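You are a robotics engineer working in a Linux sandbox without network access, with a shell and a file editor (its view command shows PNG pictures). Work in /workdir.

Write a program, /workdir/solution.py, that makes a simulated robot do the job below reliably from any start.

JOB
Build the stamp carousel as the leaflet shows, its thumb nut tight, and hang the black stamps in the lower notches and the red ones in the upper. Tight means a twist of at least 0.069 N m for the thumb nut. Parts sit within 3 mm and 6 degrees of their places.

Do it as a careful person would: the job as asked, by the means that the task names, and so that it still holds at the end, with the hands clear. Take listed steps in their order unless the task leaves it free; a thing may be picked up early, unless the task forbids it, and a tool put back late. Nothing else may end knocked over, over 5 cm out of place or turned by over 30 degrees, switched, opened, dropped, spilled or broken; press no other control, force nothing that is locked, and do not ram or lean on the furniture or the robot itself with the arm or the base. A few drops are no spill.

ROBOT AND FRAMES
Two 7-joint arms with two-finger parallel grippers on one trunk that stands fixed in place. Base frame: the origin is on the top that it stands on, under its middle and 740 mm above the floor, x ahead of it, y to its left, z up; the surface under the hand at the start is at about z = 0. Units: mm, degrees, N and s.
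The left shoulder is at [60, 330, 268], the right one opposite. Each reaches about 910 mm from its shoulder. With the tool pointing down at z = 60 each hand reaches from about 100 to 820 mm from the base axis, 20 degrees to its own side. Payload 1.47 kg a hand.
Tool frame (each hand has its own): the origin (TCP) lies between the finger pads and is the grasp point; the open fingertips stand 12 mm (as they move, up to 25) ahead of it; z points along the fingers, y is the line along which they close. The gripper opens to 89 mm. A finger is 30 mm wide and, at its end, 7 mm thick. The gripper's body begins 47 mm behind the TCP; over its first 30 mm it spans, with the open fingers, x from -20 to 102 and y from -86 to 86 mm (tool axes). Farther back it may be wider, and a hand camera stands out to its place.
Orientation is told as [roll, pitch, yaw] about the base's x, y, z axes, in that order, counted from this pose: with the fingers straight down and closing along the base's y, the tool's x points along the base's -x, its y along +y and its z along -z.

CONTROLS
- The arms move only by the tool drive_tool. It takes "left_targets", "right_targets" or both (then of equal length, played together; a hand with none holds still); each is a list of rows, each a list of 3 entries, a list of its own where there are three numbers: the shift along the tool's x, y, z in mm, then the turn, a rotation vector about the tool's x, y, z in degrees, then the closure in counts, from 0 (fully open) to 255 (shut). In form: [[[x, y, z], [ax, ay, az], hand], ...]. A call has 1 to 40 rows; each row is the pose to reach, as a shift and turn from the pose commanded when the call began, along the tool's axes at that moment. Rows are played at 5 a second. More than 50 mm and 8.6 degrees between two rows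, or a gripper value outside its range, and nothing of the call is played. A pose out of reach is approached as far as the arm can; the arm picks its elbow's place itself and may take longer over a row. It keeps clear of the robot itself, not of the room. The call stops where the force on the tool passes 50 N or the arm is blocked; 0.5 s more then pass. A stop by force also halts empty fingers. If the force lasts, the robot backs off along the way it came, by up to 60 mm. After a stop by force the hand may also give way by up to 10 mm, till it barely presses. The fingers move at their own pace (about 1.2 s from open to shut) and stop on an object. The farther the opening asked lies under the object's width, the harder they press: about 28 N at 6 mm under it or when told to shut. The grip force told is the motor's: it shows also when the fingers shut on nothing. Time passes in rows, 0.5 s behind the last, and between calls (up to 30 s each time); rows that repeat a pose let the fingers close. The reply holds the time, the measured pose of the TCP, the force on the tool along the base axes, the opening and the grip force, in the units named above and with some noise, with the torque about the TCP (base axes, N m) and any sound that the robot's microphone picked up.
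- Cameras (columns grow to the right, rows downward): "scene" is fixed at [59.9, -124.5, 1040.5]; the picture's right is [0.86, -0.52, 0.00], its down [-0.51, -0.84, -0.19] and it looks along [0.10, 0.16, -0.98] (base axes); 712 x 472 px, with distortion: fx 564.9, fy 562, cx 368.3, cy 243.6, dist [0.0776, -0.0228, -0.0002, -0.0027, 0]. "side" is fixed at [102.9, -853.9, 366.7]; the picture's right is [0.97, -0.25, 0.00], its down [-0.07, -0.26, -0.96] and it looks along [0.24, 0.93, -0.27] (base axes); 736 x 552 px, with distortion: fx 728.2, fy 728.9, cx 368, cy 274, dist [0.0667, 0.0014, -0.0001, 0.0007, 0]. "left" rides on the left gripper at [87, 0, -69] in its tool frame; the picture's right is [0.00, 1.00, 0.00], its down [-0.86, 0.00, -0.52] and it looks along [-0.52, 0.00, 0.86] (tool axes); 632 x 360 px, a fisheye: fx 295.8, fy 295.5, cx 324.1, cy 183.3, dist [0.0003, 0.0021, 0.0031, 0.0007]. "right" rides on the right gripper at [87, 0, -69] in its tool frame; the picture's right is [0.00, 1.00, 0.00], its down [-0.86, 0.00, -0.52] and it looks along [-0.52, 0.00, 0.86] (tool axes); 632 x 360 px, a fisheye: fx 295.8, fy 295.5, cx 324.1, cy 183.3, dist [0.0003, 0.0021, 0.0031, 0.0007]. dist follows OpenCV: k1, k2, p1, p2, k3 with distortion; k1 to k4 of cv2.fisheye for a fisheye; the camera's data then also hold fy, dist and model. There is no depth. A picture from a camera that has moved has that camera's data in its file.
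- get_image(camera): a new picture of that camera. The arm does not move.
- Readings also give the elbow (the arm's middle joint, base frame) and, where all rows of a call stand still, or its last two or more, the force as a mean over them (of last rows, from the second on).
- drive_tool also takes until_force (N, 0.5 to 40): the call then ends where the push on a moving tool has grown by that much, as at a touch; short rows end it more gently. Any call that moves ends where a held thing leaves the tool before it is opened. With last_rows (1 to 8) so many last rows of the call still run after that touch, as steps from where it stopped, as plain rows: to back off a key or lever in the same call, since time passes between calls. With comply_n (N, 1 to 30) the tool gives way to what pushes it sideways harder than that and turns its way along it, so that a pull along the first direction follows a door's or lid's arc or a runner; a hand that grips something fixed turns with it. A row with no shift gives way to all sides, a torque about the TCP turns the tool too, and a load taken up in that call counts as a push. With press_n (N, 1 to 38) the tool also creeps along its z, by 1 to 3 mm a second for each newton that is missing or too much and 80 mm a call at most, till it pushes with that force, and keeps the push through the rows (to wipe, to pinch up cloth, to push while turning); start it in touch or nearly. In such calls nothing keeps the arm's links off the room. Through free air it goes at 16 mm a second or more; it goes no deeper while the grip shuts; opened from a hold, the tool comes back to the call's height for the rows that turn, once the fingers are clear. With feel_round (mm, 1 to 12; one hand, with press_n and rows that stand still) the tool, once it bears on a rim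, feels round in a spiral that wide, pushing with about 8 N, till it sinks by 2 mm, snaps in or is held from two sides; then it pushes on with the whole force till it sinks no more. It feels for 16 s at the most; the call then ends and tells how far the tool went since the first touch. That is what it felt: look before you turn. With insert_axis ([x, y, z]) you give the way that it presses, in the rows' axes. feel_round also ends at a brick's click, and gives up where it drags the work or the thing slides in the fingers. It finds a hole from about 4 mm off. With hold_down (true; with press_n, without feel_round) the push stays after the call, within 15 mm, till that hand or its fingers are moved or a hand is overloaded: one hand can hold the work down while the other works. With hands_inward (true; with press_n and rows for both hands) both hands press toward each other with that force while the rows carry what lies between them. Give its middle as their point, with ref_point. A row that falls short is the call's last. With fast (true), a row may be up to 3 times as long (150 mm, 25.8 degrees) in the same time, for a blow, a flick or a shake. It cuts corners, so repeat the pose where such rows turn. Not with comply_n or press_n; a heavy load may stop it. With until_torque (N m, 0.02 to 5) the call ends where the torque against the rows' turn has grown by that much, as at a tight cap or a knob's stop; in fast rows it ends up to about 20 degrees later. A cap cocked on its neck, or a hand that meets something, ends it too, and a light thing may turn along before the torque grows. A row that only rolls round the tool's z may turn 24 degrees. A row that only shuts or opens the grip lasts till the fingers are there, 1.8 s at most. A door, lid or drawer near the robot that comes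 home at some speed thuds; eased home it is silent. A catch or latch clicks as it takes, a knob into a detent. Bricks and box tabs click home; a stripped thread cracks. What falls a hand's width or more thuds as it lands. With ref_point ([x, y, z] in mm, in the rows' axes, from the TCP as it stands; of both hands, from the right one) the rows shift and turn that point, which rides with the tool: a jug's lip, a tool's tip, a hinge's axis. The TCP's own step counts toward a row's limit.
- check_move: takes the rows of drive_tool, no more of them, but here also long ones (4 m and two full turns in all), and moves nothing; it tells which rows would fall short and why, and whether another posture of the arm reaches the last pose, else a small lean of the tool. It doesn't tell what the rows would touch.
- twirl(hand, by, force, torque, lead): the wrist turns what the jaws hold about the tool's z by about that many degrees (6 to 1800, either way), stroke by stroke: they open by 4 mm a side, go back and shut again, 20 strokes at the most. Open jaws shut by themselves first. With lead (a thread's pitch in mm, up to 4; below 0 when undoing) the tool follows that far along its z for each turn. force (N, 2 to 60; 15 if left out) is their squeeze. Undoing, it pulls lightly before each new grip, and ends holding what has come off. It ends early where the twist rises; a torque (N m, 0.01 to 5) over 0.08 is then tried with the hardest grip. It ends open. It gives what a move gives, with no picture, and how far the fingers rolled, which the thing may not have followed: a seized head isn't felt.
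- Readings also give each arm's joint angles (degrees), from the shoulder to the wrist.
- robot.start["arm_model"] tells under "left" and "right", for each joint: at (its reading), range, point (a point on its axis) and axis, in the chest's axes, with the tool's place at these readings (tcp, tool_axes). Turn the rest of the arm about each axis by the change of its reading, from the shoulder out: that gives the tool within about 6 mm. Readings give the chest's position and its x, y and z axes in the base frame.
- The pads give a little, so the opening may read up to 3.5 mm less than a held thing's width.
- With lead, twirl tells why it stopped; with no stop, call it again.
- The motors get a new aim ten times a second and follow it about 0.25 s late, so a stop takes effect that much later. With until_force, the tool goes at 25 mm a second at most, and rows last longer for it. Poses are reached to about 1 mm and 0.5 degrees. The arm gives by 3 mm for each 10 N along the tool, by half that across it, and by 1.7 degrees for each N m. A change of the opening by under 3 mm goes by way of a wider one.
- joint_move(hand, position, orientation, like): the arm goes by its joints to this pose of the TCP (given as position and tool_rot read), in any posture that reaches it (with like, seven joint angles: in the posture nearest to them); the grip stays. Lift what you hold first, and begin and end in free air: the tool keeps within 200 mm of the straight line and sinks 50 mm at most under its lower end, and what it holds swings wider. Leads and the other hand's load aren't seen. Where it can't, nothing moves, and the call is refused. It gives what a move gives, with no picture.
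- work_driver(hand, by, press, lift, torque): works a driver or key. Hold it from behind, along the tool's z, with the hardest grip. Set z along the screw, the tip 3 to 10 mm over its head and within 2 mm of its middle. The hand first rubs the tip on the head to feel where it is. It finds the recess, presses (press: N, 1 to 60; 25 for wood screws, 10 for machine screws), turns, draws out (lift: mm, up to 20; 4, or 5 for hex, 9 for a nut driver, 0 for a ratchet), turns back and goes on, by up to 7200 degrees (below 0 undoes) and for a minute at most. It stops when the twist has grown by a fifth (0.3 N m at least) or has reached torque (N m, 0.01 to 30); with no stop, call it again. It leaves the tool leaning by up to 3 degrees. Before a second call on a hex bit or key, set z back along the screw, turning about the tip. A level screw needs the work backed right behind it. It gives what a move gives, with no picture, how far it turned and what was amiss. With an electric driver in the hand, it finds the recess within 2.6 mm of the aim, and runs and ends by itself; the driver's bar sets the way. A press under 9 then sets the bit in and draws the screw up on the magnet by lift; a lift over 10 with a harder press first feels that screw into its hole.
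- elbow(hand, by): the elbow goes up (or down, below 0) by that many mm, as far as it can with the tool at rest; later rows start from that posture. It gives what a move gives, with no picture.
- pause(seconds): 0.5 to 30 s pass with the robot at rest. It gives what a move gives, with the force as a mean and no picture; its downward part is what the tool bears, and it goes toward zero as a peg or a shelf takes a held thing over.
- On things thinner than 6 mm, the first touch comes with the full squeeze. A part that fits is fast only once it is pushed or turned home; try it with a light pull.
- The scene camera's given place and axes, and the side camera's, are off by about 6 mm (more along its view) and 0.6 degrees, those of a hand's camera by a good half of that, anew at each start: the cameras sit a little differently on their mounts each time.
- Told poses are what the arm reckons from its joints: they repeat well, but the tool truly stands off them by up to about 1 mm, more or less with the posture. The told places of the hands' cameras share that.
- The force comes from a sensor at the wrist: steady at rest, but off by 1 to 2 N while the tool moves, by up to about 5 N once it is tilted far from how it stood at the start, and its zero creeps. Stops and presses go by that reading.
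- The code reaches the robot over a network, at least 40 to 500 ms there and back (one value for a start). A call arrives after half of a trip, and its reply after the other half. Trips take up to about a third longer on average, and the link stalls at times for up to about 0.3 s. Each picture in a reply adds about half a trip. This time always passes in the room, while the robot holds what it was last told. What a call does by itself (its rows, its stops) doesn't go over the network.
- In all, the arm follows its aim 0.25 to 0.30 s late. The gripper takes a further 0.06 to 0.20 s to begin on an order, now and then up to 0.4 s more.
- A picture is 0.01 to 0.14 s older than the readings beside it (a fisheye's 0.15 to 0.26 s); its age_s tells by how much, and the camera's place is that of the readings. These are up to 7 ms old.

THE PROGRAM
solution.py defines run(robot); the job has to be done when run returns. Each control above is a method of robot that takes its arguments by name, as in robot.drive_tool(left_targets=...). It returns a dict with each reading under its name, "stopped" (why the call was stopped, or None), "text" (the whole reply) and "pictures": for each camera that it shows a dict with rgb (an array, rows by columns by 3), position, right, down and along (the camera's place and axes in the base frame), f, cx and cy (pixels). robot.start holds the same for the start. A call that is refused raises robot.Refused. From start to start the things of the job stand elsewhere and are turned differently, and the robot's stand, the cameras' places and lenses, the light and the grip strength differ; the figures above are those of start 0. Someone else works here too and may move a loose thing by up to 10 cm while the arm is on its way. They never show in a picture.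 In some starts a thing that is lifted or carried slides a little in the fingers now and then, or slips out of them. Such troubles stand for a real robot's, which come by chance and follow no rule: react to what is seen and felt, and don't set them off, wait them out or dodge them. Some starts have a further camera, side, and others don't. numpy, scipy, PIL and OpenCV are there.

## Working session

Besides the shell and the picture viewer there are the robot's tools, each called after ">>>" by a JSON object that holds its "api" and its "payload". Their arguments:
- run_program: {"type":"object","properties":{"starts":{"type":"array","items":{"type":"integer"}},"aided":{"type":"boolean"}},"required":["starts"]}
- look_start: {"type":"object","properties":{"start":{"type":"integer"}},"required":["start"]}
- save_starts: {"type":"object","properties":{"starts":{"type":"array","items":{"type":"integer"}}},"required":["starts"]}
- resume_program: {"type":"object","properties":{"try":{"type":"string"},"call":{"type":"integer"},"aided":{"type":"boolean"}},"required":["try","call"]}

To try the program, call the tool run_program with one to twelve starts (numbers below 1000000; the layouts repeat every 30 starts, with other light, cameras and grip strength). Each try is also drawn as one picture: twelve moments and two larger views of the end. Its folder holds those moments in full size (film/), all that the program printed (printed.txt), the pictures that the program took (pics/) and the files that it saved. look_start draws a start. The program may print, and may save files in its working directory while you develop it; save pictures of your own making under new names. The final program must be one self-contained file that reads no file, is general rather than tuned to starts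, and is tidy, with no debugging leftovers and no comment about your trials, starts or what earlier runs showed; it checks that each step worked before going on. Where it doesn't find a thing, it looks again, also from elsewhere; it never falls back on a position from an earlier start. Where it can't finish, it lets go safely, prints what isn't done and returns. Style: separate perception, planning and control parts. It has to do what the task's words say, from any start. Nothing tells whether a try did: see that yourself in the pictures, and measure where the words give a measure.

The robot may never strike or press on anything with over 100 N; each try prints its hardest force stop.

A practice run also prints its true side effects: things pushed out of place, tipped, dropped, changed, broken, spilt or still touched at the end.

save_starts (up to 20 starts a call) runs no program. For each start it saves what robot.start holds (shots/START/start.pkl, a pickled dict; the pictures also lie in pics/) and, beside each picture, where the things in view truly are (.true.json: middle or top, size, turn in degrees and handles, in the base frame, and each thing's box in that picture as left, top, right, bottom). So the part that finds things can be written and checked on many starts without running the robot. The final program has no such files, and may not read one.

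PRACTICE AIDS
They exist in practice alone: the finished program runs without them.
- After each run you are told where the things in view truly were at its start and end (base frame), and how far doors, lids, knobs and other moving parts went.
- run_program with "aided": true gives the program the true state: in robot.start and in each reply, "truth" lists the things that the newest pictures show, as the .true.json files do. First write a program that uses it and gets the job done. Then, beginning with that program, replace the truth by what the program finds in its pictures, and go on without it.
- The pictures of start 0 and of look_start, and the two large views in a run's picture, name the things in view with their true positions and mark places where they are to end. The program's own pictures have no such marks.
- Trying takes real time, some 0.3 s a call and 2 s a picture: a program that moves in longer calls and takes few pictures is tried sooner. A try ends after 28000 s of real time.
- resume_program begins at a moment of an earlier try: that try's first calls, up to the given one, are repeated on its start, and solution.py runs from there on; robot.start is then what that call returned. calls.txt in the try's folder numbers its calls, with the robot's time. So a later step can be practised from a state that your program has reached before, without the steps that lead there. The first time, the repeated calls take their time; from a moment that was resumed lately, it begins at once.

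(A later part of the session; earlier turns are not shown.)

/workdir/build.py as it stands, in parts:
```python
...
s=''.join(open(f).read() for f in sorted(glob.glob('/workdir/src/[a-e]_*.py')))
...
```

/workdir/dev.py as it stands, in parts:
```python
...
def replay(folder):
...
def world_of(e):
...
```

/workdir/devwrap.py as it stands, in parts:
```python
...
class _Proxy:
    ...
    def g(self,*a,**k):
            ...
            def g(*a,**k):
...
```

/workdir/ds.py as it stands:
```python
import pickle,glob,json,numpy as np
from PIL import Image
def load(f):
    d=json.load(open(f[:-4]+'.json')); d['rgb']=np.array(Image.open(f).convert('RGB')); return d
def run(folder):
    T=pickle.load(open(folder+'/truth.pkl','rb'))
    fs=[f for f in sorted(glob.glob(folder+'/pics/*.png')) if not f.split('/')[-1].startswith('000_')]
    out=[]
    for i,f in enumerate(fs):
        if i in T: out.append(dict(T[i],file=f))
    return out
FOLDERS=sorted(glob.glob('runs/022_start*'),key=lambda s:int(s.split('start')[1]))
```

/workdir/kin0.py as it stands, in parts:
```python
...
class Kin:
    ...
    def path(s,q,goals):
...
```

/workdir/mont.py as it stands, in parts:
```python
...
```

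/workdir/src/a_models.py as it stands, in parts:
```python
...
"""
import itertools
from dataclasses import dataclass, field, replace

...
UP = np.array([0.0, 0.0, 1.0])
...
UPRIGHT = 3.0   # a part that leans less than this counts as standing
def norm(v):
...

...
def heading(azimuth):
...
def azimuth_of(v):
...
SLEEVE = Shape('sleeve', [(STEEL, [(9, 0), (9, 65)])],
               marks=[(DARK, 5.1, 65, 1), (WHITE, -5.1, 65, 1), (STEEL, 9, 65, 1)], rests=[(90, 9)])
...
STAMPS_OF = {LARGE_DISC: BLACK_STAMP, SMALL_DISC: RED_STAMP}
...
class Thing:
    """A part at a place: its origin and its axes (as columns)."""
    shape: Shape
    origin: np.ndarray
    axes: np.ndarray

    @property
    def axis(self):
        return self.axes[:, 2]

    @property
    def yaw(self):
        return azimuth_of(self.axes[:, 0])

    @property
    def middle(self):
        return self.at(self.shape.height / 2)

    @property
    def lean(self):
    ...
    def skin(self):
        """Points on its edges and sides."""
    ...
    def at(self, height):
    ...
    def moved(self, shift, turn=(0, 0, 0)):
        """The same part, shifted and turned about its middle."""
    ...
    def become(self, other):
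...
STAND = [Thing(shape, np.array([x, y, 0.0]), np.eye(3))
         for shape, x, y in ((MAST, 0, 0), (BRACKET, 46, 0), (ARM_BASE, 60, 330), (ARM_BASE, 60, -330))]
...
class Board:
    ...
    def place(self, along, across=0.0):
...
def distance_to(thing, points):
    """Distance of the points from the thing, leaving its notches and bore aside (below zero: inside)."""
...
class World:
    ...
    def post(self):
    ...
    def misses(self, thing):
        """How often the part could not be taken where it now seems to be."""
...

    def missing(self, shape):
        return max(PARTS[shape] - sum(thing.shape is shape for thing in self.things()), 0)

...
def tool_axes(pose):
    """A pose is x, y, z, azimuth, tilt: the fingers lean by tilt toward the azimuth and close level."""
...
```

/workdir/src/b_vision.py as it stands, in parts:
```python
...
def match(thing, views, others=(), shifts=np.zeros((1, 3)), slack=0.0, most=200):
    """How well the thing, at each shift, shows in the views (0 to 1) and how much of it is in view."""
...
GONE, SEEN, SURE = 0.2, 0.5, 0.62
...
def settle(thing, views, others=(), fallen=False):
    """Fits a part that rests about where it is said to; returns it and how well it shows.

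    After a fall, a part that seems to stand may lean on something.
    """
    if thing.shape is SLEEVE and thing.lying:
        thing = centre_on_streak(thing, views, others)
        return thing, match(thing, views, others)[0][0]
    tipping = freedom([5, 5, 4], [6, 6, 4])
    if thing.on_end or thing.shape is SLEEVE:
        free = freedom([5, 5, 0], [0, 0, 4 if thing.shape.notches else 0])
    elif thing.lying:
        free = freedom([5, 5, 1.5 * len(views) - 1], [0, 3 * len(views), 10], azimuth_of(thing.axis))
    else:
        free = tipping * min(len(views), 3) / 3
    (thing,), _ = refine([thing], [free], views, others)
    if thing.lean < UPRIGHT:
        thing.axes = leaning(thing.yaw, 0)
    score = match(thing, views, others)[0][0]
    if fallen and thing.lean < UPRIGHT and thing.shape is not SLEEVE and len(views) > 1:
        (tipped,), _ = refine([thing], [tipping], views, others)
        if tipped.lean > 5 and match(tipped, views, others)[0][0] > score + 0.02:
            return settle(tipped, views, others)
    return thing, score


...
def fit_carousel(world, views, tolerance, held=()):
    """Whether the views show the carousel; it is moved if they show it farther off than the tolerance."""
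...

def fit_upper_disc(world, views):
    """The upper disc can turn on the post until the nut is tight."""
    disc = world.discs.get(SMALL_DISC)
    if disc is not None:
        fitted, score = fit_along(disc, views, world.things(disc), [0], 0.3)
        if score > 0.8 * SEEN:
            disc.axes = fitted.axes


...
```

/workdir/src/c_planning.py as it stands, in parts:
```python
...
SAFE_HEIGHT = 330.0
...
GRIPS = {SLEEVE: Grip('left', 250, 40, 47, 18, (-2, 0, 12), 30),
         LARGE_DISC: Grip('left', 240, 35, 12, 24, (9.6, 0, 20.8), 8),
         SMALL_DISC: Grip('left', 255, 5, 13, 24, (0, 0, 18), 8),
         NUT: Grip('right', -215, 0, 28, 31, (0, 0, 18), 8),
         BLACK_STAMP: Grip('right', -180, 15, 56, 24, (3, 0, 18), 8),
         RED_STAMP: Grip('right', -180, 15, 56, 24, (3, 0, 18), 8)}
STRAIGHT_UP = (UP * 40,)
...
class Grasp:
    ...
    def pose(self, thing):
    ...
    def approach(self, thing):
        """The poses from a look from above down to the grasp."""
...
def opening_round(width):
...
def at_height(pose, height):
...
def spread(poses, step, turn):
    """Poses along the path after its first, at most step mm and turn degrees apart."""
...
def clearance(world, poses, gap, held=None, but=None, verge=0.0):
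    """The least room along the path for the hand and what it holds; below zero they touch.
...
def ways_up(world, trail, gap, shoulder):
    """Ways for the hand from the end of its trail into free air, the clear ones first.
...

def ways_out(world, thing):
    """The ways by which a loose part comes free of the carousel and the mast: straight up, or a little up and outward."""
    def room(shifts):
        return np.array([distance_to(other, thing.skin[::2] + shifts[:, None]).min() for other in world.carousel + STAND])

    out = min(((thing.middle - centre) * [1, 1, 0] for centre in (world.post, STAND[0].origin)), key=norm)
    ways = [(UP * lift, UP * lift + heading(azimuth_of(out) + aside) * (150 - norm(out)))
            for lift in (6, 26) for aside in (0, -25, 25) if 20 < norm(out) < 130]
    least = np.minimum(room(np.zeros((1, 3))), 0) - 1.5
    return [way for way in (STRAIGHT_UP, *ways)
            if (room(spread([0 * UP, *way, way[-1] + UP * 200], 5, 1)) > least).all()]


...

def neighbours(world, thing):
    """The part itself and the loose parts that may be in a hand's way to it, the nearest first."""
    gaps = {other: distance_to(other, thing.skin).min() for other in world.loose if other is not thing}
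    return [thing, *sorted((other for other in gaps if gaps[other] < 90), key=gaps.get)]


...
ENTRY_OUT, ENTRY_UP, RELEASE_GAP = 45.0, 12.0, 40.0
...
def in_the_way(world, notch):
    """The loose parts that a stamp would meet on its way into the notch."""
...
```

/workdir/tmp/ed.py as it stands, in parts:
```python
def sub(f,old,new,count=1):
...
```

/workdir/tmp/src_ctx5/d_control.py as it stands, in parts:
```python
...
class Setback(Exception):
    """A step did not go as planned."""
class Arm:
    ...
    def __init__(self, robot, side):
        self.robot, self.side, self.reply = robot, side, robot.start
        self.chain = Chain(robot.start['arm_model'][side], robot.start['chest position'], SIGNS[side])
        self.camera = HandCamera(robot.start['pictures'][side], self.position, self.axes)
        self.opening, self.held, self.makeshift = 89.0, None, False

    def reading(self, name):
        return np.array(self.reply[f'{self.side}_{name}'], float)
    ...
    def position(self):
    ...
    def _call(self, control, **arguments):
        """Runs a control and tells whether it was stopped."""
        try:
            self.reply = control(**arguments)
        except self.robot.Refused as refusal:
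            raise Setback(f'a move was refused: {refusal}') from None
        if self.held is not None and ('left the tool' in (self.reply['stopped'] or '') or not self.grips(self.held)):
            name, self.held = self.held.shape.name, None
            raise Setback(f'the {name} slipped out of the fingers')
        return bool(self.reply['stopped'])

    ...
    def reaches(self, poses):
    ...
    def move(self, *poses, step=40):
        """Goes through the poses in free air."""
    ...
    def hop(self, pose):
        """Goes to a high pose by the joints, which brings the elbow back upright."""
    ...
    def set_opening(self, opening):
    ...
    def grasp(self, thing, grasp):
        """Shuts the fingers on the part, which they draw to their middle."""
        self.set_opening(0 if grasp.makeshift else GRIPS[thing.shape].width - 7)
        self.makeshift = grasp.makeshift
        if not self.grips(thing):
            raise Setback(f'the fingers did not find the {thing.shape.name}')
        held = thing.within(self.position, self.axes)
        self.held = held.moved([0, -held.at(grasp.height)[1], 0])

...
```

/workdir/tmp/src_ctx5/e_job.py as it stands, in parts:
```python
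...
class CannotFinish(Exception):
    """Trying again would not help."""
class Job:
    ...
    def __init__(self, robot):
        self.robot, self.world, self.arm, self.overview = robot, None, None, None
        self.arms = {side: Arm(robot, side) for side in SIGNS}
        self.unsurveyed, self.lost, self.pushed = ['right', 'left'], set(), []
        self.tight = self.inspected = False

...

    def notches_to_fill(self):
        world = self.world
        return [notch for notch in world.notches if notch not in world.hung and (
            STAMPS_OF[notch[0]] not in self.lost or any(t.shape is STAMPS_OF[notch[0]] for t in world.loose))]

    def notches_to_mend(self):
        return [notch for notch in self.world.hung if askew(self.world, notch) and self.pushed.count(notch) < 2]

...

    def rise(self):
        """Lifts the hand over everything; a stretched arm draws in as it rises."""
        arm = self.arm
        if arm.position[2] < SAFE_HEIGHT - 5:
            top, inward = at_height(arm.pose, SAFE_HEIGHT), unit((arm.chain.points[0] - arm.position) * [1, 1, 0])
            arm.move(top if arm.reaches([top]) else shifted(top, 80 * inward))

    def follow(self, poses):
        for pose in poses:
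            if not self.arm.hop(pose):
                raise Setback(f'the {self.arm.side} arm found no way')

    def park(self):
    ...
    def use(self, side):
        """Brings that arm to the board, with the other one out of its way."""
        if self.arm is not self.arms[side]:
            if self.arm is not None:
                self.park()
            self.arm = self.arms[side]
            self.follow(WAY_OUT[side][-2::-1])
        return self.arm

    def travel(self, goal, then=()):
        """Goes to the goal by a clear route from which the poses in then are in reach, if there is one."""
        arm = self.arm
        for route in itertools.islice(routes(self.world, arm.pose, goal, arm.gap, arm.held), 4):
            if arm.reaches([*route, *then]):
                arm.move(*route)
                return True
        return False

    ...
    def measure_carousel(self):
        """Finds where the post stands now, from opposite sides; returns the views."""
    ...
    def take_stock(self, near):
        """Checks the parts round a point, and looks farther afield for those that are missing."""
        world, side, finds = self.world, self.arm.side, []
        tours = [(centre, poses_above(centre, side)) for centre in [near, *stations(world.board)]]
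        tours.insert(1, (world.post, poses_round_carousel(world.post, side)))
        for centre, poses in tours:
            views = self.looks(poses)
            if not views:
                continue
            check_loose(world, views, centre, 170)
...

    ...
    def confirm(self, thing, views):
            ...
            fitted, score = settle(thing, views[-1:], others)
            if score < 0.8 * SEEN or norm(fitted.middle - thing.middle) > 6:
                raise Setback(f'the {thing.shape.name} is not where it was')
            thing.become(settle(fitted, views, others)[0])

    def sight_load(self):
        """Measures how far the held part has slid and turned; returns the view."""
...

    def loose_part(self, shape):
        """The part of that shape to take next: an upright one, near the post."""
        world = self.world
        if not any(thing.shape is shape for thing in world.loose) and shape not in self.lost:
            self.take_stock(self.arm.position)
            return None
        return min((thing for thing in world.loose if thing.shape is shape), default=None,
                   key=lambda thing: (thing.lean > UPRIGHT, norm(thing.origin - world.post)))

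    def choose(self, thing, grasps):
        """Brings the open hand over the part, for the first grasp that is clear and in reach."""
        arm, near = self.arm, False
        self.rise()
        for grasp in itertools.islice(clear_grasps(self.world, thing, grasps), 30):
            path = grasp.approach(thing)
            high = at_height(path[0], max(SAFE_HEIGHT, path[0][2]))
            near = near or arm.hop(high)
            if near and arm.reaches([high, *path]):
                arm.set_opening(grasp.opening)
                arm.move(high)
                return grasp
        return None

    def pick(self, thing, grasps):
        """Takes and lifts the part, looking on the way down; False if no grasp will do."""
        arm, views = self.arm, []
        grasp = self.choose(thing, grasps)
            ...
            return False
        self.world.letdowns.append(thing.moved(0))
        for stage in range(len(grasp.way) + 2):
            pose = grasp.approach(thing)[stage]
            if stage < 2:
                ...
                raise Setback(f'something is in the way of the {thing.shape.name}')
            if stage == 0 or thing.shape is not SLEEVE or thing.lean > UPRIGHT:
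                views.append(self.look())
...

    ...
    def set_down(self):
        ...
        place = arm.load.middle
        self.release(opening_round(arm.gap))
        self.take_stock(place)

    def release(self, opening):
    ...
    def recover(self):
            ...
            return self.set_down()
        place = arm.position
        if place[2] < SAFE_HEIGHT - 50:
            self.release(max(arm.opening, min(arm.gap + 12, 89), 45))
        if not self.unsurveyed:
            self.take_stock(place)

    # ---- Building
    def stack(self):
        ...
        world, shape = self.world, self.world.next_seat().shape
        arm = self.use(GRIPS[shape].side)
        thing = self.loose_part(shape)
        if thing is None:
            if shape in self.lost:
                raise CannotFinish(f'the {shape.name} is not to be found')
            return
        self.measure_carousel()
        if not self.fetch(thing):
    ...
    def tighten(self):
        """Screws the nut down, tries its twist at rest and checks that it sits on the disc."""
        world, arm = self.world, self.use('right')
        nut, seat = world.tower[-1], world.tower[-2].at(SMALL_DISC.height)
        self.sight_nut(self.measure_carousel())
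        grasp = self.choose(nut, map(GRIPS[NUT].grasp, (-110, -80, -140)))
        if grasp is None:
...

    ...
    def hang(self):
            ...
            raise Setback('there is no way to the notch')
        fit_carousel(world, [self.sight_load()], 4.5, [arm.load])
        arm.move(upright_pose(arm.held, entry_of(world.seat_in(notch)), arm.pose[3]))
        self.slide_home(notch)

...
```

```bash
cd /workdir && cat build.py devwrap.py tmp/fault1.py tmp/ed.py; cat tmp/t40.py; ls tmp | head -100; ls; ls runs 2>/dev/null | tail
```

```text
import sys,glob
s=''.join(open(f).read() for f in sorted(glob.glob('/workdir/src/[a-e]_*.py')))
if len(sys.argv)>1:
    s+=open('/workdir/devwrap.py').read()
    for f in sys.argv[2:]: s+='\n'+open(f).read()
open('/workdir/solution.py','w').write(s); compile(s,'solution.py','exec'); print(len(s.split('\n')),'lines')


# ---------------- dev wrapper (not part of the final program)
import sys as _sys, pickle as _pickle, time as _time, traceback as _tb
_SH={'foot':FOOT,'sleeve':SLEEVE,'large':LARGE_DISC,'small':SMALL_DISC,'nut':NUT,'black':BLACK_STAMP,'red':RED_STAMP}
def _f(v,n=1): return ','.join(f'{x:.{n}f}' for x in np.ravel(v))
def _tag():
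    return '>'.join(fr.name for fr in _tb.extract_stack() if fr.name in Job.__dict__ and fr.name not in('run','look','<lambda>'))
def _pack(t): return None if t is None else (t.shape.name,t.origin.copy(),t.axes.copy())
def _snap(job):
    w=job.world
    if w is None: return None
    return dict(board=(w.board.centre,w.board.axes,w.board.half,w.board.verge),loose=[_pack(t) for t in w.loose],tower=[_pack(t) for t in w.tower],
                hung={(n[0].name,n[1]):_pack(t) for n,t in w.hung.items()},pegs=[_pack(t) for t in w.pegs],tight=job.tight,
                arms={s:dict(eye=a.camera.eye,axes=a.camera.axes,white=a.camera.board_colour,held=_pack(a.held),opening=a.opening,
                             reply={k:v for k,v in a.reply.items() if k.startswith(s)}) for s,a in job.arms.items()})
class _Proxy:
    def __init__(s,robot):
        s.r=robot; s.start=robot.start; s.Refused=robot.Refused; s.job=None; s.T={}; s.n=0; s.truth=None; s.t=0
    def __getattr__(s,name):
        def call(**kw):
            s.n+=1
            try: r=(FAULT and FAULT(s,name,kw)) or getattr(s.r,name)(**kw)
            except s.Refused as e: print(s.n,name,'REFUSED',str(e)[:200]); raise
            if name=='get_image':
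                s.truth=r.get('truth'); s.T[len(s.T)]=dict(n=s.n,tag=_tag(),cam=kw['camera'],truth=s.truth,state=_snap(s.job)); print(s.n,'IMAGE',len(s.T)-1,_tag())
            elif name=='check_move':
                if 'every row is in reach' not in r['text']: print(s.n,'check NO',r['text'][:200].replace('\n',' '))
            elif name!='pause':
                side=kw.get('hand') or ('left' if 'left_targets' in kw else 'right'); a=s.job.arms[side]; old=a.reply; a.reply=r; s.t=r['time_s']
                ex=[l[:150] for l in r['text'].split('\n') if not l.startswith(('time_s','left_','right_','chest','left joints','right joints')) and 'changed by as much' not in l]
                print(s.n,r['time_s'],side[0],name[:5],*[f'{k}={v}' for k,v in kw.items() if k in('until_force','feel_round','by')],_f(a.pose),'F',_f(r[side+'_contact_force']),'Tz',r[side+'_torque'][2],'g',a.gap,'q',_f(r[side+'_joint angles'],0),'STOP' if r['stopped'] else '',*ex); a.reply=old
            return r
        return call
def _err(P,t):
    c=[x for x in P.truth or [] if [k for k in _SH if k in x['name']] and _SH[[k for k in _SH if k in x['name']][0]] is t.shape]
    if not c: return f'{t.shape.name[:5]}@{_f(t.middle)} l{t.lean:.0f}'
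    x=min(c,key=lambda x:norm(x['centre']-t.middle)); e=t.middle-x['centre']
    return f"{t.shape.name[:5]} e={_f(e)}"+(f" y{wrap(t.yaw-x['yaw'],360/t.shape.notches[0]):.1f}" if t.shape.notches else '')+(f" l{t.lean:.0f}/{x['tilt']}" if max(t.lean,x['tilt'])>2 else '')
def _odd(P,t):
    return t.lean>2 or abs(t.origin[2]-8)>2 or min([norm(x['centre']-t.middle) for x in P.truth or []]+[99])>2.5
def _after(P,name,what):
    fn=getattr(Job,name)
    def g(self,*a,**k):
        r=fn(self,*a,**k); print('  #',name,' | '.join(_err(P,t) for t in what(self,*a) if t is not None)); return r
    setattr(Job,name,g)
_run=run
def run(robot):
    out=_sys.stdout; _sys.stdout=open('log.txt','w',buffering=1); P=_Proxy(robot); t0=_time.time(); c0=_time.process_time()
    init=Job.__init__
    def _init(self,r): P.job=self; init(self,r)
    Job.__init__=_init
    for n,w in (('survey',lambda j:j.world.things()),('take_stock',lambda j,*a:[t for t in j.world.loose if _odd(P,t)]),('measure_carousel',lambda j:[j.world.tower[0],*j.world.discs.values()]),('confirm',lambda j,t,v:[t]),
                ('sight_load',lambda j:[j.arm.load]),('sight_nut',lambda j,v:j.world.tower[-1:]),('slide_home',lambda j,n:[j.world.hung[n],j.world.seat_in(n)]),('inspect',lambda j:j.world.carousel)): _after(P,n,w)
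    for n in ('settle','fit_along'):
        def mk(fn,n):
            def g(*a,**k):
                t,sc=fn(*a,**k); who=_sys._getframe(1).f_code.co_name
                if who!='search' and (who!='check_loose' or sc<.6): print('   score',who,t.shape.name[:5],f'{sc:.2f}')
                return t,sc
            return g
        globals()[n]=mk(globals()[n],n)
    _ch=Job.choose
    def choose(self,t,G):
        g=_ch(self,t,G); print('  > choose',t.shape.name,_f(t.middle,0),f'lean {t.lean:.0f} az {azimuth_of(t.axis):.0f}',g and f'az {g.azimuth:.0f} tilt {g.tilt:.0f} h {g.height:.0f} open {g.opening:.0f} {"MAKESHIFT" if g.makeshift else ""} way {_f(g.way[-1],0)}'); return g
    Job.choose=choose
    _ad=adopt
    def _adopt(w,finds,bar):
        old=w.things(); _ad(w,finds,bar)
        if P.job.unsurveyed: return
        for t,sc in finds:
            if t not in old and not getattr(t,'told',0)==bar: t.told=bar; print('  > find','TAKEN' if t in w.things() else 'left ',f'{sc:.2f}',_f(t.middle,0),_err(P,t))
    globals()['adopt']=_adopt
    _ts=Job.take_stock
    def take_stock(self,near):
        _ts(self,near); print('  > truth',[(x['name'][:5],x['centre'],x['tilt'],x['yaw']) for x in P.truth or [] if x['tilt']>2])
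    Job.take_stock=take_stock
    try: _run(P)
    except Exception: _tb.print_exc(file=_sys.stdout)
    finally:
        _pickle.dump(P.T,open('truth.pkl','wb')); _sys.stdout.close(); _sys.stdout=out
        L=open('log.txt').read().split('\n'); print(f'sim {P.t} real {_time.time()-t0:.0f} cpu {_time.process_time()-c0:.0f} calls {P.n}; setbacks:',sum(l.startswith('Setback') for l in L),[l[9:45] for l in L if l.startswith('Setback') and 'slipped' not in l][:5],L[-2][:200])
FAULT=None
MOST_STEPS, MOST_SETBACKS = 120, 24
_F={}
def FAULT(P,name,kw):
    arm=P.job.arm
    if not _F:
        seed=int(abs(P.start['left_position'][0]*10+P.start['right_position'][1]*1000))+SEED; rng=np.random.default_rng(seed)
        _F.update(rng=rng,stack=rng.random()<STACKY,cur=None,last=False,drops=0); print('FAULT mode stack' if _F['stack'] else 'FAULT mode stamps')
    if name!='drive_tool' or arm is None or arm.held is None: return None
    tag=_tag(); rng=_F['rng']
    if tag.endswith('fetch>pick'):
        stamp='stamp' in arm.held.shape.name
        p=(0.12 if stamp else 0.65) if _F['stack'] else (0.65 if stamp else 0)
        go=rng.random()<p and not _F['last'] and _F['drops']<6; _F['last']=go
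        _F['cur']=rng.choice(['travel','travel','travel','end']) if go else None
        return None
    if not _F['cur'] or 'set_down' in tag or 'tighten' in tag: return None
    if not (tag.endswith('travel') if _F['cur']=='travel' else tag.endswith(('slide_home','lower_onto_post'))): return None
    key=[k for k in kw if k.endswith('targets')][0]; rows=kw[key]; k=int(rng.integers(len(rows) if _F['cur']=='travel' else min(len(rows),4))); c=rows[0][2]
    rows=rows+[rows[-1]]*4; rows=rows[:k]+[[a,b,max(c-70,0)] for a,b,_ in rows[k:k+4]]
    _F['cur']=None; _F['drops']+=1
    P.r.drive_tool(**{key:rows[:40]}); r=P.r.drive_tool(**{key:[[[0,0,0],[0,0,0],c]]*3}); print('FAULT drop',arm.held.shape.name,tag,k)
    return r
SEED=0; STACKY=0.45
def sub(f,old,new,count=1):
    p='/workdir/src/'+f; s=open(p).read()
    assert s.count(old)>=1,(f,old[:60]); assert count!=1 or s.count(old)==1,('many',f,old[:60])
    open(p,'w').write(s.replace(old,new))
A,B,C,D,J='a_models.py','b_vision.py','c_planning.py','d_control.py','e_job.py'
import sys; sys.path.insert(0,"."); from dev import *
import collections
for s,p in ((8,(82,-17,15)),(14,(274,71,23)),(29,(147,232,14)),(11,(151,283,13)),(11,(199,301,45))):
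    E=replay(f'runs/025_start{s}'); best=None
    for g in tours(E):
        e=E[g[0]]; tr=[t for t in e['truth'] if norm(np.array(t['centre'])-p)<7 and t['tilt']>3]
        if not tr or norm(pose_of(e)[0][:2]-p[:2])>200: continue
        w=world_now(E,g[0]); sh=truthing(tr[0]).shape; V=[view_of(E[i]) for i in g]
        w.loose=[t for t in w.loose if norm(t.middle-p)>20 and min(norm(t.middle-x['centre']) for x in e['truth'])<6]
        R=[(t,sc) for t,sc in search(sh,V,resting_places(w,np.array(p),30),w.things(),True) if not overlaps(t,w.things()+STAND)]
        if R: best=lean_on_peg(w,R[0][0]),R[0][1]; break
    if not best: print(s,p,'not found'); continue
    th,sc=best; w.loose.append(th); t0=time.time(); out=[]
    for g in (moving_grasps,makeshift_grasps):
        G=list(clear_grasps(w,th,g(th,'right'))); K={(round(x.azimuth),round(x.tilt)) for x in G}
        out.append(f"{len(G)}/{len(K)}"+(f" az{G[0].azimuth:.0f} t{G[0].tilt:.0f} h{G[0].height:.0f} w{G[0].width:.0f} way{len(G[0].way)}" if G else ''))
    print(s,p,sh.name,f"{sc:.2f} e={(th.middle-tr[0]['centre']).round(1)} l{th.lean:.0f}/{tr[0]['tilt']} az{azimuth_of(th.axis):.0f}",out,len(ways_out(w,th)),f'{time.time()-t0:.0f}s')
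    if s==8:
        R=sorted(((clearance(w,[g.pose(th)],g.opening,None,None,8),g) for g in makeshift_grasps(th,'right')),key=lambda x:-x[0])[:4]
        for c,g in R:
            P=g.pose(th); B=hand_balls(g.opening); pts=P[:3]+B[:,:3]@tool_axes(P).T
            print('  ',round(c,1),round(g.azimuth),g.tilt,g.height,round(g.width),[(o.shape.name,round((distance_to(o,pts)-B[:,3]).min(),1)) for o in w.things()+STAND if (distance_to(o,pts)-B[:,3]).min()<5])
    if s==14:
        (tp,),_=refine([th],[freedom([5,5,4],[6,6,4])],V,w.things(th)); print(tp.lean,tp.middle,match(tp,V,w.things(th)),match(th,V,w.things(th)),[v.eye.round() for v in V])
        ims=[crop(v,th.middle,80,300,[x]) for x in (th,tp) for v in V]; mont(ims,'tmp/m.png',cols=3,gain=1,scale=1)
a.pkl
a.png
an.py
b.pkl
b.png
cases.pkl
corr0.npy
e1.py
e10.py
e11.py
e12.py
e13.py
e2.py
e3.py
ed.py
exp_mast.py
exp_stamp.py
exp_truth.py
fault1.py
m.png
m0.png
m18.png
m2.png
m27.png
m9.png
mounts.pkl
mounts_true.pkl
o1.txt
o2.txt
res.pkl
src_ctx5
t1.py
t10.py
t11.py
t12.py
t2.py
t20.py
t21.py
t22.py
t23.py
t24.py
t25.py
t26.py
t27.py
t28.py
t29.py
t3.py
t30.py
t31.py
t32.py
t33.py
t34.py
t35.py
t36.py
t37.py
t38.py
t39.py
t4.py
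t40.py
t41.py
t5.py
t6.py
t7.py
t8.py
t9.py
build.py
cam0.py
dev.py
devwrap.py
ds.py
fit0.py
k1.py
kin0.py
lib0.py
mont.py
pics
runs
shots
solution.py
src
start0
tmp
025_start12
025_start14
025_start2
025_start22
025_start29
025_start3
025_start4
025_start8
025_start9
026_start8
```

```bash
cd /workdir && grep -h "score fit_carousel" runs/024_start*/log.txt | awk '{print $3,$4}' | sort | awk '{a[$1]=a[$1]" "$2} END{for(k in a) print k, a[k]}' | cut -c1-700; cat tmp/e12.py | head -12; ls runs/025_start4; tail -c 2500 runs/025_start4/printed.txt
```

```text
small  0.00 0.00 0.00 0.00 0.00 0.00 0.00 0.00 0.00 0.00 0.00 0.00 0.00 0.00 0.00 0.00 0.00 0.00 0.00 0.00 0.00 0.00 0.00 0.01 0.08 0.30 0.48 0.49 0.50 0.51 0.52 0.53 0.54 0.56 0.56 0.57 0.61 0.62 0.62 0.62 0.62 0.62 0.64 0.64 0.64 0.65 0.68 0.73 0.76 0.76 0.78 0.85 0.85 0.86 0.88
foot  0.60 0.65 0.66 0.67 0.67 0.71 0.71 0.71
large  0.59 0.62 0.63 0.63 0.64 0.64 0.67 0.67 0.67 0.69 0.69 0.69 0.70 0.71 0.71 0.72 0.74 0.74 0.75 0.75 0.75 0.76 0.76 0.76 0.77 0.78 0.78 0.79 0.80 0.80 0.84 0.84 0.85 0.86 0.86 0.86 0.86 0.87 0.87 0.88 0.88 0.88 0.89 0.89 0.92 0.93 0.93 0.93 0.93 0.93 0.93 0.93 0.93 0.94 0.94 0.94 0.94 0.94 0.94 0.94 0.94 0.94 0.94
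from ed import *
def cut(f,a,b,new):
    p='/workdir/src/'+f; s=open(p).read(); i=s.index(a); j=s.index(b,i); open(p,'w').write(s[:i]+new+s[j:])
sub(B,"""        results.append(settle(guess, views, others, fallen))
""","""        thing, score = settle(guess, views, others, fallen)
        doubtful = fallen and sum(match(thing, [view], others)[0][0] > 0.8 * SEEN for view in views) < 2
        results.append((thing, score * (0.8 if doubtful else 1)))
""")
# ---- planning
sub(C,"    pad: tuple       # that point's x and z in the tool's frame","    pad: tuple       # that point's place in the tool's frame")
for a,b in (("(-2, 12)","(-2, 0, 12)"),("(9.6, 20.8)","(9.6, 0, 20.8)")): sub(C,a,b)
sub(C,"(0, 18), 8)","(0, 0, 18), 8)",2); sub(C,"(3, 18), 8)","(3, 0, 18), 8)",2)
calls.txt
film
film.png
log.txt
pics
printed.txt
solution.py
truth.pkl
sim 2014.2 real 2470 cpu 292 calls 1266; setbacks: 25 ['the black stamp is not where it was.', 'the black stamp is not where it was.', 'the black stamp is not where it was.', 'the black stamp is not where it was.', 'the black stamp is not where it was.'] Not done: 2 black stamp(s) not hung; 4 red stamp(s) not hung.
```

```bash
cd /workdir && cat dev.py
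```

```text
import sys,pickle,json,os,glob,time; sys.path.insert(0,'/workdir')
for _f in sorted(glob.glob('/workdir/src/[a-e]_*.py')): exec(compile(open(_f).read(),_f,'exec'))
import ds
from mont import mont
np.set_printoptions(precision=2,suppress=True,linewidth=200)
SH={'foot':FOOT,'sleeve':SLEEVE,'large':LARGE_DISC,'small':SMALL_DISC,'nut':NUT,'black':BLACK_STAMP,'red':RED_STAMP}
def things(T):
    out=[]
    for t in T:
        s=[v for k,v in SH.items() if k in t['name']][0]
        if t['tilt']>3: continue
        out.append(Thing(s,np.array([*t['centre'][:2],t['foot_top_z'][0]],float),leaning(t['yaw'],0)))
    return out
def draw(view,W,scale=2,gain=1.3):
    im=cv2.resize(np.clip(view.rgb*gain,0,255).astype(np.uint8),None,fx=scale,fy=scale,interpolation=cv2.INTER_CUBIC)
    col=[(0,255,0),(255,0,255),(0,255,255),(0,0,255),(255,255,0),(255,255,255),(255,128,0)]
    for t in W:
        P,N,M=visible_outline(t,view,[o for o in W if o is not t])
        for u,m in zip((view.project(P)+.5)*scale-.5,M):
            if abs(u).max()<5000: cv2.circle(im,tuple((u*16).astype(int)),10,col[m],-1,cv2.LINE_AA,4)
    return im
R0=np.diag([-1.,1.,-1.])
def toolpose(e):
    l=e['last']; s=e['cam']
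    return np.array(l[s+'_position'],float),Rotation.from_euler('xyz',l[s+'_tool_rot'],degrees=True).as_matrix()@R0,l[s+'_finger_gap']
_W={}
def woff(e):
    k=(e['file'].split('/pics')[0],e['cam'])
    if k not in _W:
        w=[]
        for x in ds.run(k[0]):
            if x['cam']==k[1]:
                p,R,g=toolpose(x); w.append(np.array(json.load(open(x['file'][:-4]+'.json'))['position'])-p-R@[86.68,0,-69.3])
        _W[k]=np.median(w,0)
    return _W[k]

def finger_corners_old(gap):
    tip = np.interp(gap, [30, 45, 65, 89], [25, 23, 19, 12])
    finger = [(x, gap / 2 + y, tip - z) for x in (-15, 15) for y, z in ((-0.5, -1.5), (9, -1.5), (-0.5, 60), (19, 40))]
    link = [(x, gap / 2 + y, tip - z) for x in (-15, 18) for y, z in ((3, 45), (19, 45), (0, 80), (55, 80))]
    return [np.array(c)*[1,s,1] for c in (finger,link) for s in (-1,1)]
_B={};_C={}
def board_of(folder):
    if folder not in _B: _B[folder]=find_board(View(ds.load(ds.run(folder)[0]['file'])))
    return _B[folder]
def mkview(e,mount=np.zeros(6),bal=True):
    d=ds.load(e['file']); folder=e['file'].split('/pics')[0]
    if e['cam']!='scene': d['position']=d['position']-woff(e)
    v=View(d); v.shift(mount)
    if e['cam']!='scene':
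        p,R,g=toolpose(e)
        for c in finger_corners(g): v.block(p+c@R.T)
    if bal:
        k=folder,e['cam']
        if k not in _C: _C[k]=mkview([x for x in ds.run(folder) if x['cam']==e['cam']][0],bal=False).colour_of(board_of(folder))
        v.balance(_C[k])
    return v
finger_corners=finger_hulls
BYNAME={s.name:s for s in (*PARTS,PEG)}
def unpack(t): return None if t is None else Thing(BYNAME[t[0]],t[1].copy(),t[2].copy())
def replay(folder):
    T=pickle.load(open(folder+'/truth.pkl','rb')); fs=sorted([f for f in glob.glob(folder+'/pics/*.png') if not os.path.basename(f).startswith('000_')],key=lambda f:int(os.path.basename(f).split('_')[0]))
    return [dict(T[i],file=f) for i,f in zip(range(len(T)),fs)]
def world_of(e):
    s=e['state']; return World(Board(*s['board']),[unpack(t) for t in s['loose']],[unpack(t) for t in s['tower']],{(BYNAME[n[0]],n[1]):unpack(t) for n,t in s['hung'].items()},[unpack(t) for t in s['pegs']])
def pose_of(e):
    r=e['state']['arms'][e['cam']]['reply']; s=e['cam']
    return np.array(r[s+'_position'],float),Rotation.from_euler('xyz',r[s+'_tool_rot'],degrees=True).as_matrix()*[-1,1,-1],r[s+'_finger_gap']
def view_of(e,cal=None):
    a=(cal or e)['state']['arms'][e['cam']]; c=HandCamera.__new__(HandCamera); c.eye,c.axes,c.board_colour=a['eye'],a['axes'],a['white']
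    return c.view(ds.load(e['file']),*pose_of(e),Board(*e['state']['board']))
def held_of(e):
    h=unpack(e['state']['arms'][e['cam']]['held']); return h and h.carried(*pose_of(e)[:2])
def truthing(t):
    """thing from truth incl. tilted; lean azimuth guessed from yaw"""
    s=[v for k,v in SH.items() if k in t['name']][0]
    ax=leaning(t['yaw'],t['tilt']); return Thing(s,np.array(t['centre'],float)-ax[:,2]*s.height/2,ax)
def crop(v,p,half=50,size=240,W=(),gain=1.3):
    u=v.project(np.array(p,float)); r=max(12,int(half*v.focal[0]/norm(np.array(p)-v.eye))); sc=size/(2*r)
    M=np.array([[sc,0,size/2-sc*u[0]],[0,sc,size/2-sc*u[1]]]); im=cv2.warpAffine(np.clip(v.rgb*gain,0,255).astype(np.uint8),M,(size,size),flags=cv2.INTER_CUBIC)
    col=[(0,255,0),(255,0,255),(0,255,255),(0,0,255),(255,255,0),(255,255,255),(255,128,0),(0,128,255)]
    for t in W:
        P,N,Mt=visible_outline(t,v,[o for o in W if o is not t])
        for q,m in zip(v.project(P)@M[:,:2].T+M[:,2],Mt):
            if abs(q).max()<5000: cv2.circle(im,tuple((q*16).astype(int)),10,col[m],-1,cv2.LINE_AA,4)
    return im
def visible(v,p,m=25):
    u=v.project(np.array(p,float)); h,w=v.rgb.shape[:2]
    return m<u[0]<w-m and m<u[1]<h-m and not v.blocked[int(u[1]),int(u[0])] and ((np.array(p)-v.eye)@v.axes)[2]>0
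def world_now(E,i):
    """world at image i, with the table mask recomputed by the present code"""
    w=world_of(E[i]); b=w.board; at=(norm(MAP)<130)&(MAP[...,0]>-30); bare=(b.verge<0)|at
    b.verge=MAP_STEP*(distance_transform_edt(~bare)-distance_transform_edt(bare)); return w
def tours(E):
    """groups of consecutive take_stock looks at one centre"""
    out=[]
    for i,e in enumerate(E):
        if e['tag'].endswith('take_stock>looks'):
            p=pose_of(e)[0]
            if out and out[-1][-1]==i-1 and len(out[-1])<3 and (norm(pose_of(E[i-1])[0]-p)<5 or abs(p[2]-190)<5 and abs(pose_of(E[i-1])[0][2]-190)<5): out[-1].append(i)
            else: out.append([i])
    return out
```

```bash
cd /workdir && grep -h -A1 -B3 "score fit_carousel" runs/025_start22/log.txt | grep -E "score fit_carousel|IMAGE" | awk '{if($2=="IMAGE") t=$4; else print t,$3,$4}' | sort | awk '{a[$1" "$2]=a[$1" "$2]" "$3} END{for(k in a) print k, a[k]}'; python3 - <<'E'
import sys; sys.path.insert(0,'.')
from dev import *
E=replay('runs/025_start4'); e=E[-1]; w=world_of(e)
print([(n[0].name,n[1],t.middle.round()) for n,t in w.hung.items()])
seen={}
for e in E[-8:]:
    print(e['tag'],[(x['name'][:5],[round(c) for c in x['centre']]) for x in e['truth'] if 'stamp' in x['name']])
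    break
E
```

```text
stack>measure_carousel>looks large  0.67 0.89 0.93 0.94
hang>sight_load large  0.62 0.62 0.66 0.77 0.81 0.83 0.83 0.85 0.87 0.89 0.92
stack>measure_carousel>looks foot  0.63 0.70
inspect>measure_carousel>looks large  0.77 0.88 0.88 0.88 0.88 0.89 0.89 0.90
tighten>measure_carousel>looks large  0.94 0.94
recover>take_stock>take_stock>looks large  0.78 0.89 0.90 0.90 0.91 0.93 0.94 0.94
[('large disc', 0, array([360., -54.,  82.])), ('large disc', 1, array([359.,  15.,  82.])), ('large disc', 2, array([299.,  48.,  82.])), ('large disc', 3, array([241.,  12.,  82.]))]
recover>take_stock>take_stock>looks [('black', [307, 236, 23]), ('black', [67, -125, 15]), ('black', [360, -53, 82]), ('black', [241, 12, 82]), ('black', [359, 15, 82]), ('black', [298, 48, 82]), ('red r', [219, -193, 41]), ('red r', [241, -328, 41]), ('red r', [351, -133, 21]), ('red r', [313, -264, 41])]
```

```bash
cd /workdir && cat >> tmp/ed.py <<'E'
def cut(f,a,b,new):
    p='/workdir/src/'+f; s=open(p).read(); i=s.index(a); j=s.index(b,i); open(p,'w').write(s[:i]+new+s[j:])
E
cp -r src tmp/src_ctx6; cat > tmp/e14.py <<'E'
from ed import *
sub(B,"if tipped.lean > 5 and match(tipped, views, others)[0][0] > score + 0.02:","if tipped.lean > UPRIGHT + 1 and match(tipped, views, others)[0][0] > score - 0.04:")
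# ---- models
sub(A,"""    def missing(self, shape):
""","""    def hopeless(self, thing):
        return self.misses(thing) >= 3

    def at_hand(self, shape):
        return [thing for thing in self.loose if thing.shape is shape and not self.hopeless(thing)]

    def missing(self, shape):
""")
# ---- planning
cut(C,"def ways_out(world, thing):","def neighbours(",'''def comes_free(world, thing, way):
    """Whether a part that is shifted that way and then lifted passes the carousel and the mast."""
    def room(shifts):
        return np.array([distance_to(other, thing.skin[::2] + shifts[:, None]).min() for other in world.carousel + STAND])

    least = np.minimum(room(np.zeros((1, 3))), 0) - 1.5
    return thing not in world.loose or (room(spread([0 * UP, *way, way[-1] + UP * 200], 5, 1)) > least).all()


def ways_out(world, thing):
    """The ways by which a part comes free: straight up, or a little up and away from the post or the mast."""
    out = min(((thing.middle - centre) * [1, 1, 0] for centre in (world.post, STAND[0].origin)), key=norm)
    ways = [(UP * lift, UP * lift + heading(azimuth_of(out) + aside) * (150 - norm(out)))
            for lift in (6, 26) for aside in (0, -25, 25) if 20 < norm(out) < 130]
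    return [way for way in (STRAIGHT_UP, *ways) if comes_free(world, thing, way)]


def clear_grasps(world, thing, grasps):
    """Those of the grasps that the open hand can come to and shut in, each with its way in and out."""
    ways = ways_out(world, thing)
    for grasp in grasps:
        pose, (but, verge) = grasp.pose(thing), (None, 8) if grasp.makeshift else (thing, 0)
        stages = (grasp.opening, but), ((grasp.opening + grasp.width) / 2, thing), (grasp.width, thing)
        if all(clearance(world, [pose], gap, None, passed, verge) > -0.5 for gap, passed in stages):
            backward = UP * 6, UP * 6 - 120 * tool_axes(pose)[:, 2]
            for way in [*ways, backward] if grasp.makeshift and comes_free(world, thing, backward) else ways:
                path = replace(grasp, way=way).approach(thing)
                if clearance(world, [at_height(path[0], SAFE_HEIGHT), *path], grasp.opening, None, but, verge) > -0.5:
                    yield replace(grasp, way=way)
                    break


''')
# ---- control
sub(D,"""        self.opening, self.held, self.makeshift = 89.0, None, False
""","""        self.opening, self.held, self.makeshift = 89.0, None, False
        self.trail = [self.pose]   # its last few stops since it came down from free air
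""")
sub(D,"""        if self.held is not None and ('left the tool'""","""        earlier = [pose for pose in self.trail[-5:] if norm(pose - self.pose) > 8 and self.low]
        self.trail = [*earlier, self.pose]
        if self.held is not None and ('left the tool'""")
sub(D,"""    @property
    def gap(self):""","""    @property
    def low(self):
        return self.position[2] < SAFE_HEIGHT - 5

    @property
    def gap(self):""")
sub(D,"""        self.held = held.moved([0, -held.at(grasp.height)[1], 0])""","""        self.held = held.moved([0, grasp.pad[1] - held.at(grasp.height)[1], 0])""")
# ---- job
sub(J,"self.tight = self.inspected = False","self.tight = self.measured = self.inspected = False")
cut(J,"    def notches_to_fill(self):","    def notches_to_mend",'''    def obtainable(self, shape):
        """Whether a part of that shape can still be taken, or is worth looking for."""
        return self.world.at_hand(shape) or self.world.missing(shape) and shape not in self.lost

    def notches_to_fill(self):
        world = self.world
        return [notch for notch in world.notches if notch not in world.hung and self.obtainable(STAMPS_OF[notch[0]])
                and not any(map(world.hopeless, in_the_way(world, notch)))]

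''')
cut(J,"    def rise(self):","    def follow(",'''    def rise(self):
        """Lifts the hand over everything; where one way is barred, it goes back and takes the next."""
        arm = self.arm
        if not arm.low:
            return
        for way in filter(arm.reaches, ways_up(self.world, arm.trail, arm.gap, arm.chain.points[0])):
            with contextlib.suppress(Setback):
                return arm.move(*way)
        raise Setback(f'the {arm.side} hand found no way up')

''')
sub(A,"import itertools\n","import contextlib\nimport itertools\n")
sub(J,"arm.move(*route)","arm.move(*route, step=40 if arm.held is None else 16)")
sub(J,"""            self.arm = self.arms[side]
            self.park()
""","""            self.arm = self.arms[side]
            self.arm.move(at_height(self.arm.pose, max(self.arm.position[2], SAFE_HEIGHT)))
            self.park()
""")
sub(J,"""            fit_upper_disc(world, views)
        return views""","""            fit_upper_disc(world, views)
        self.measured = True
        return views""")
sub(J,"""        world, side, finds = self.world, self.arm.side, []
""","""        world, side, finds = self.world, self.arm.side, []
        self.measured = False
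""")
sub(J,"""            if score < 0.8 * SEEN or norm(fitted.middle - thing.middle) > 6:
                raise Setback(f'the {thing.shape.name} is not where it was')
            thing.become(settle(fitted, views, others)[0])
""","""            better = score > match(thing, views[-1:], others)[0][0] + 0.1
            if score < GONE or better and norm(fitted.middle - thing.middle) > 6:
                raise Setback(f'the {thing.shape.name} is not where it was')
            thing.become(settle(fitted if better else thing, views, others)[0])
""")
cut(J,"    def loose_part(self, shape):","    def pick(",'''    def loose_part(self, shape):
        """The part of that shape to take next: an upright one, near the post. If none is known, looks for one."""
        world = self.world
        if not world.at_hand(shape):
            self.take_stock(self.arm.position)
            return None
        return min(world.at_hand(shape), key=lambda thing: (thing.lean > UPRIGHT, norm(thing.origin - world.post)))

    def choose(self, thing, grasps):
        """Brings the open hand over the part, for the first grasp that is clear and in reach."""
        arm, near, failed = self.arm, False, []
        self.rise()
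        for grasp in clear_grasps(self.world, thing, (g for g in grasps if (g.azimuth, g.tilt) not in failed)):
            path = grasp.approach(thing)
            high = at_height(path[0], max(SAFE_HEIGHT, path[0][2]))
            near = near or arm.hop(high)
            if near and arm.reaches([high, *path]):
                arm.set_opening(grasp.opening)
                arm.move(high)
                return grasp
            failed.append((grasp.azimuth, grasp.tilt))
            if len(failed) > (30 if near else 5):
                break
        return None

''')
sub(J,"if stage == 0 or thing.shape is not SLEEVE or thing.lean > UPRIGHT:","if stage == 0 or thing.shape is not SLEEVE:")
sub(J,"""        world.letdowns.append(thing.moved(0))
        raise Setback(f'neither hand can take the {thing.shape.name}')
""","""        print(f'Neither hand can take the {thing.shape.name} as it seems to lie.')
        world.letdowns.append(thing.moved(0))
        self.take_stock(thing.middle)
""")
sub(J,"""        self.release(opening_round(arm.gap))
        self.take_stock(place)""","""        arm.set_opening(opening_round(arm.gap))
        self.take_stock(place)""")
sub(J,"""        place = arm.position
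        if place[2] < SAFE_HEIGHT - 50:
            self.release(max(arm.opening, min(arm.gap + 12, 89), 45))
        if not self.unsurveyed:
            self.take_stock(place)
""","""        arm.set_opening(max(arm.opening, min(arm.gap + 12, 89), RELEASE_GAP))
        if not self.unsurveyed:
            self.take_stock(arm.position)
""")
sub(J,"""        arm = self.use(GRIPS[shape].side)
        thing = self.loose_part(shape)
        if thing is None:
            if shape in self.lost:
                raise CannotFinish(f'the {shape.name} is not to be found')
            return
""","""        if not self.obtainable(shape):
            raise CannotFinish(f'the {shape.name} is lost or cannot be taken')
        arm = self.use(GRIPS[shape].side)
        thing = self.loose_part(shape)
        if thing is None:
            return
""")
sub(J,"""        world, arm = self.world, self.use('right')
        notch = min(""","""        world, arm = self.world, self.use('right')
        if not self.measured:
            return self.measure_carousel()
        notch = min(""")
sub(J,"""        fit_carousel(world, [self.sight_load()], 4.5, [arm.load])
""","""        if not fit_carousel(world, [self.sight_load()], 4.5, [arm.load]):
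            raise Setback('the carousel is not where it was')
""")
E
cd tmp && python3 e14.py && cd .. && python3 build.py && OMP_NUM_THREADS=1 python3 tmp/t40.py
```

```text
1987 lines
8 (82, -17, 15) black stamp 0.64 e=[-0.2 -1.1 -1.7] l98/97 az-172 ['0/0', '28/8 az-242 t25 h6 w68 way2'] 6 3s
   13.7 -62 -55 6 68 []
   11.4 -242 39 6 68 []
   11.0 -62 -55 32.65 68 []
   10.7 -62 -42 6 68 []
14 (274, 71, 23) small disc 0.85 e=[-0.3 -0.3  1.1] l10/7 az103 ['4/4 az-77 t15 h13 w24 way2', '0/0'] 6 0s
8.144061619249594 [273.6   70.65  22.58] (array([0.86]), array([221.])) (array([0.85]), array([224.])) [array([330., -90., 374.]), array([375.,  -4., 373.]), array([300.,  54., 374.])]
29 (147, 232, 14) sleeve 0.86 e=[-4.6 -0.9 -5. ] l90/101 az8 ['0/0', '228/60 az-172 t0 h6 w18 way1'] 1 2s
11 (151, 283, 13) sleeve 0.98 e=[-3.9 -0.8 -4. ] l90/99 az157 ['1/1 az-203 t25 h47 w18 way1', '125/37 az-203 t25 h47 w18 way1'] 1 1s
11 (199, 301, 45) sleeve 0.83 e=[-0.7  0.3 -0.9] l24/26 az121 ['9/9 az-239 t16 h47 w18 way1', '337/117 az-239 t0 h47 w18 way1'] 1 2s
```

```bash
cd /workdir
python3 build.py dev
```

```text
2070 lines
```

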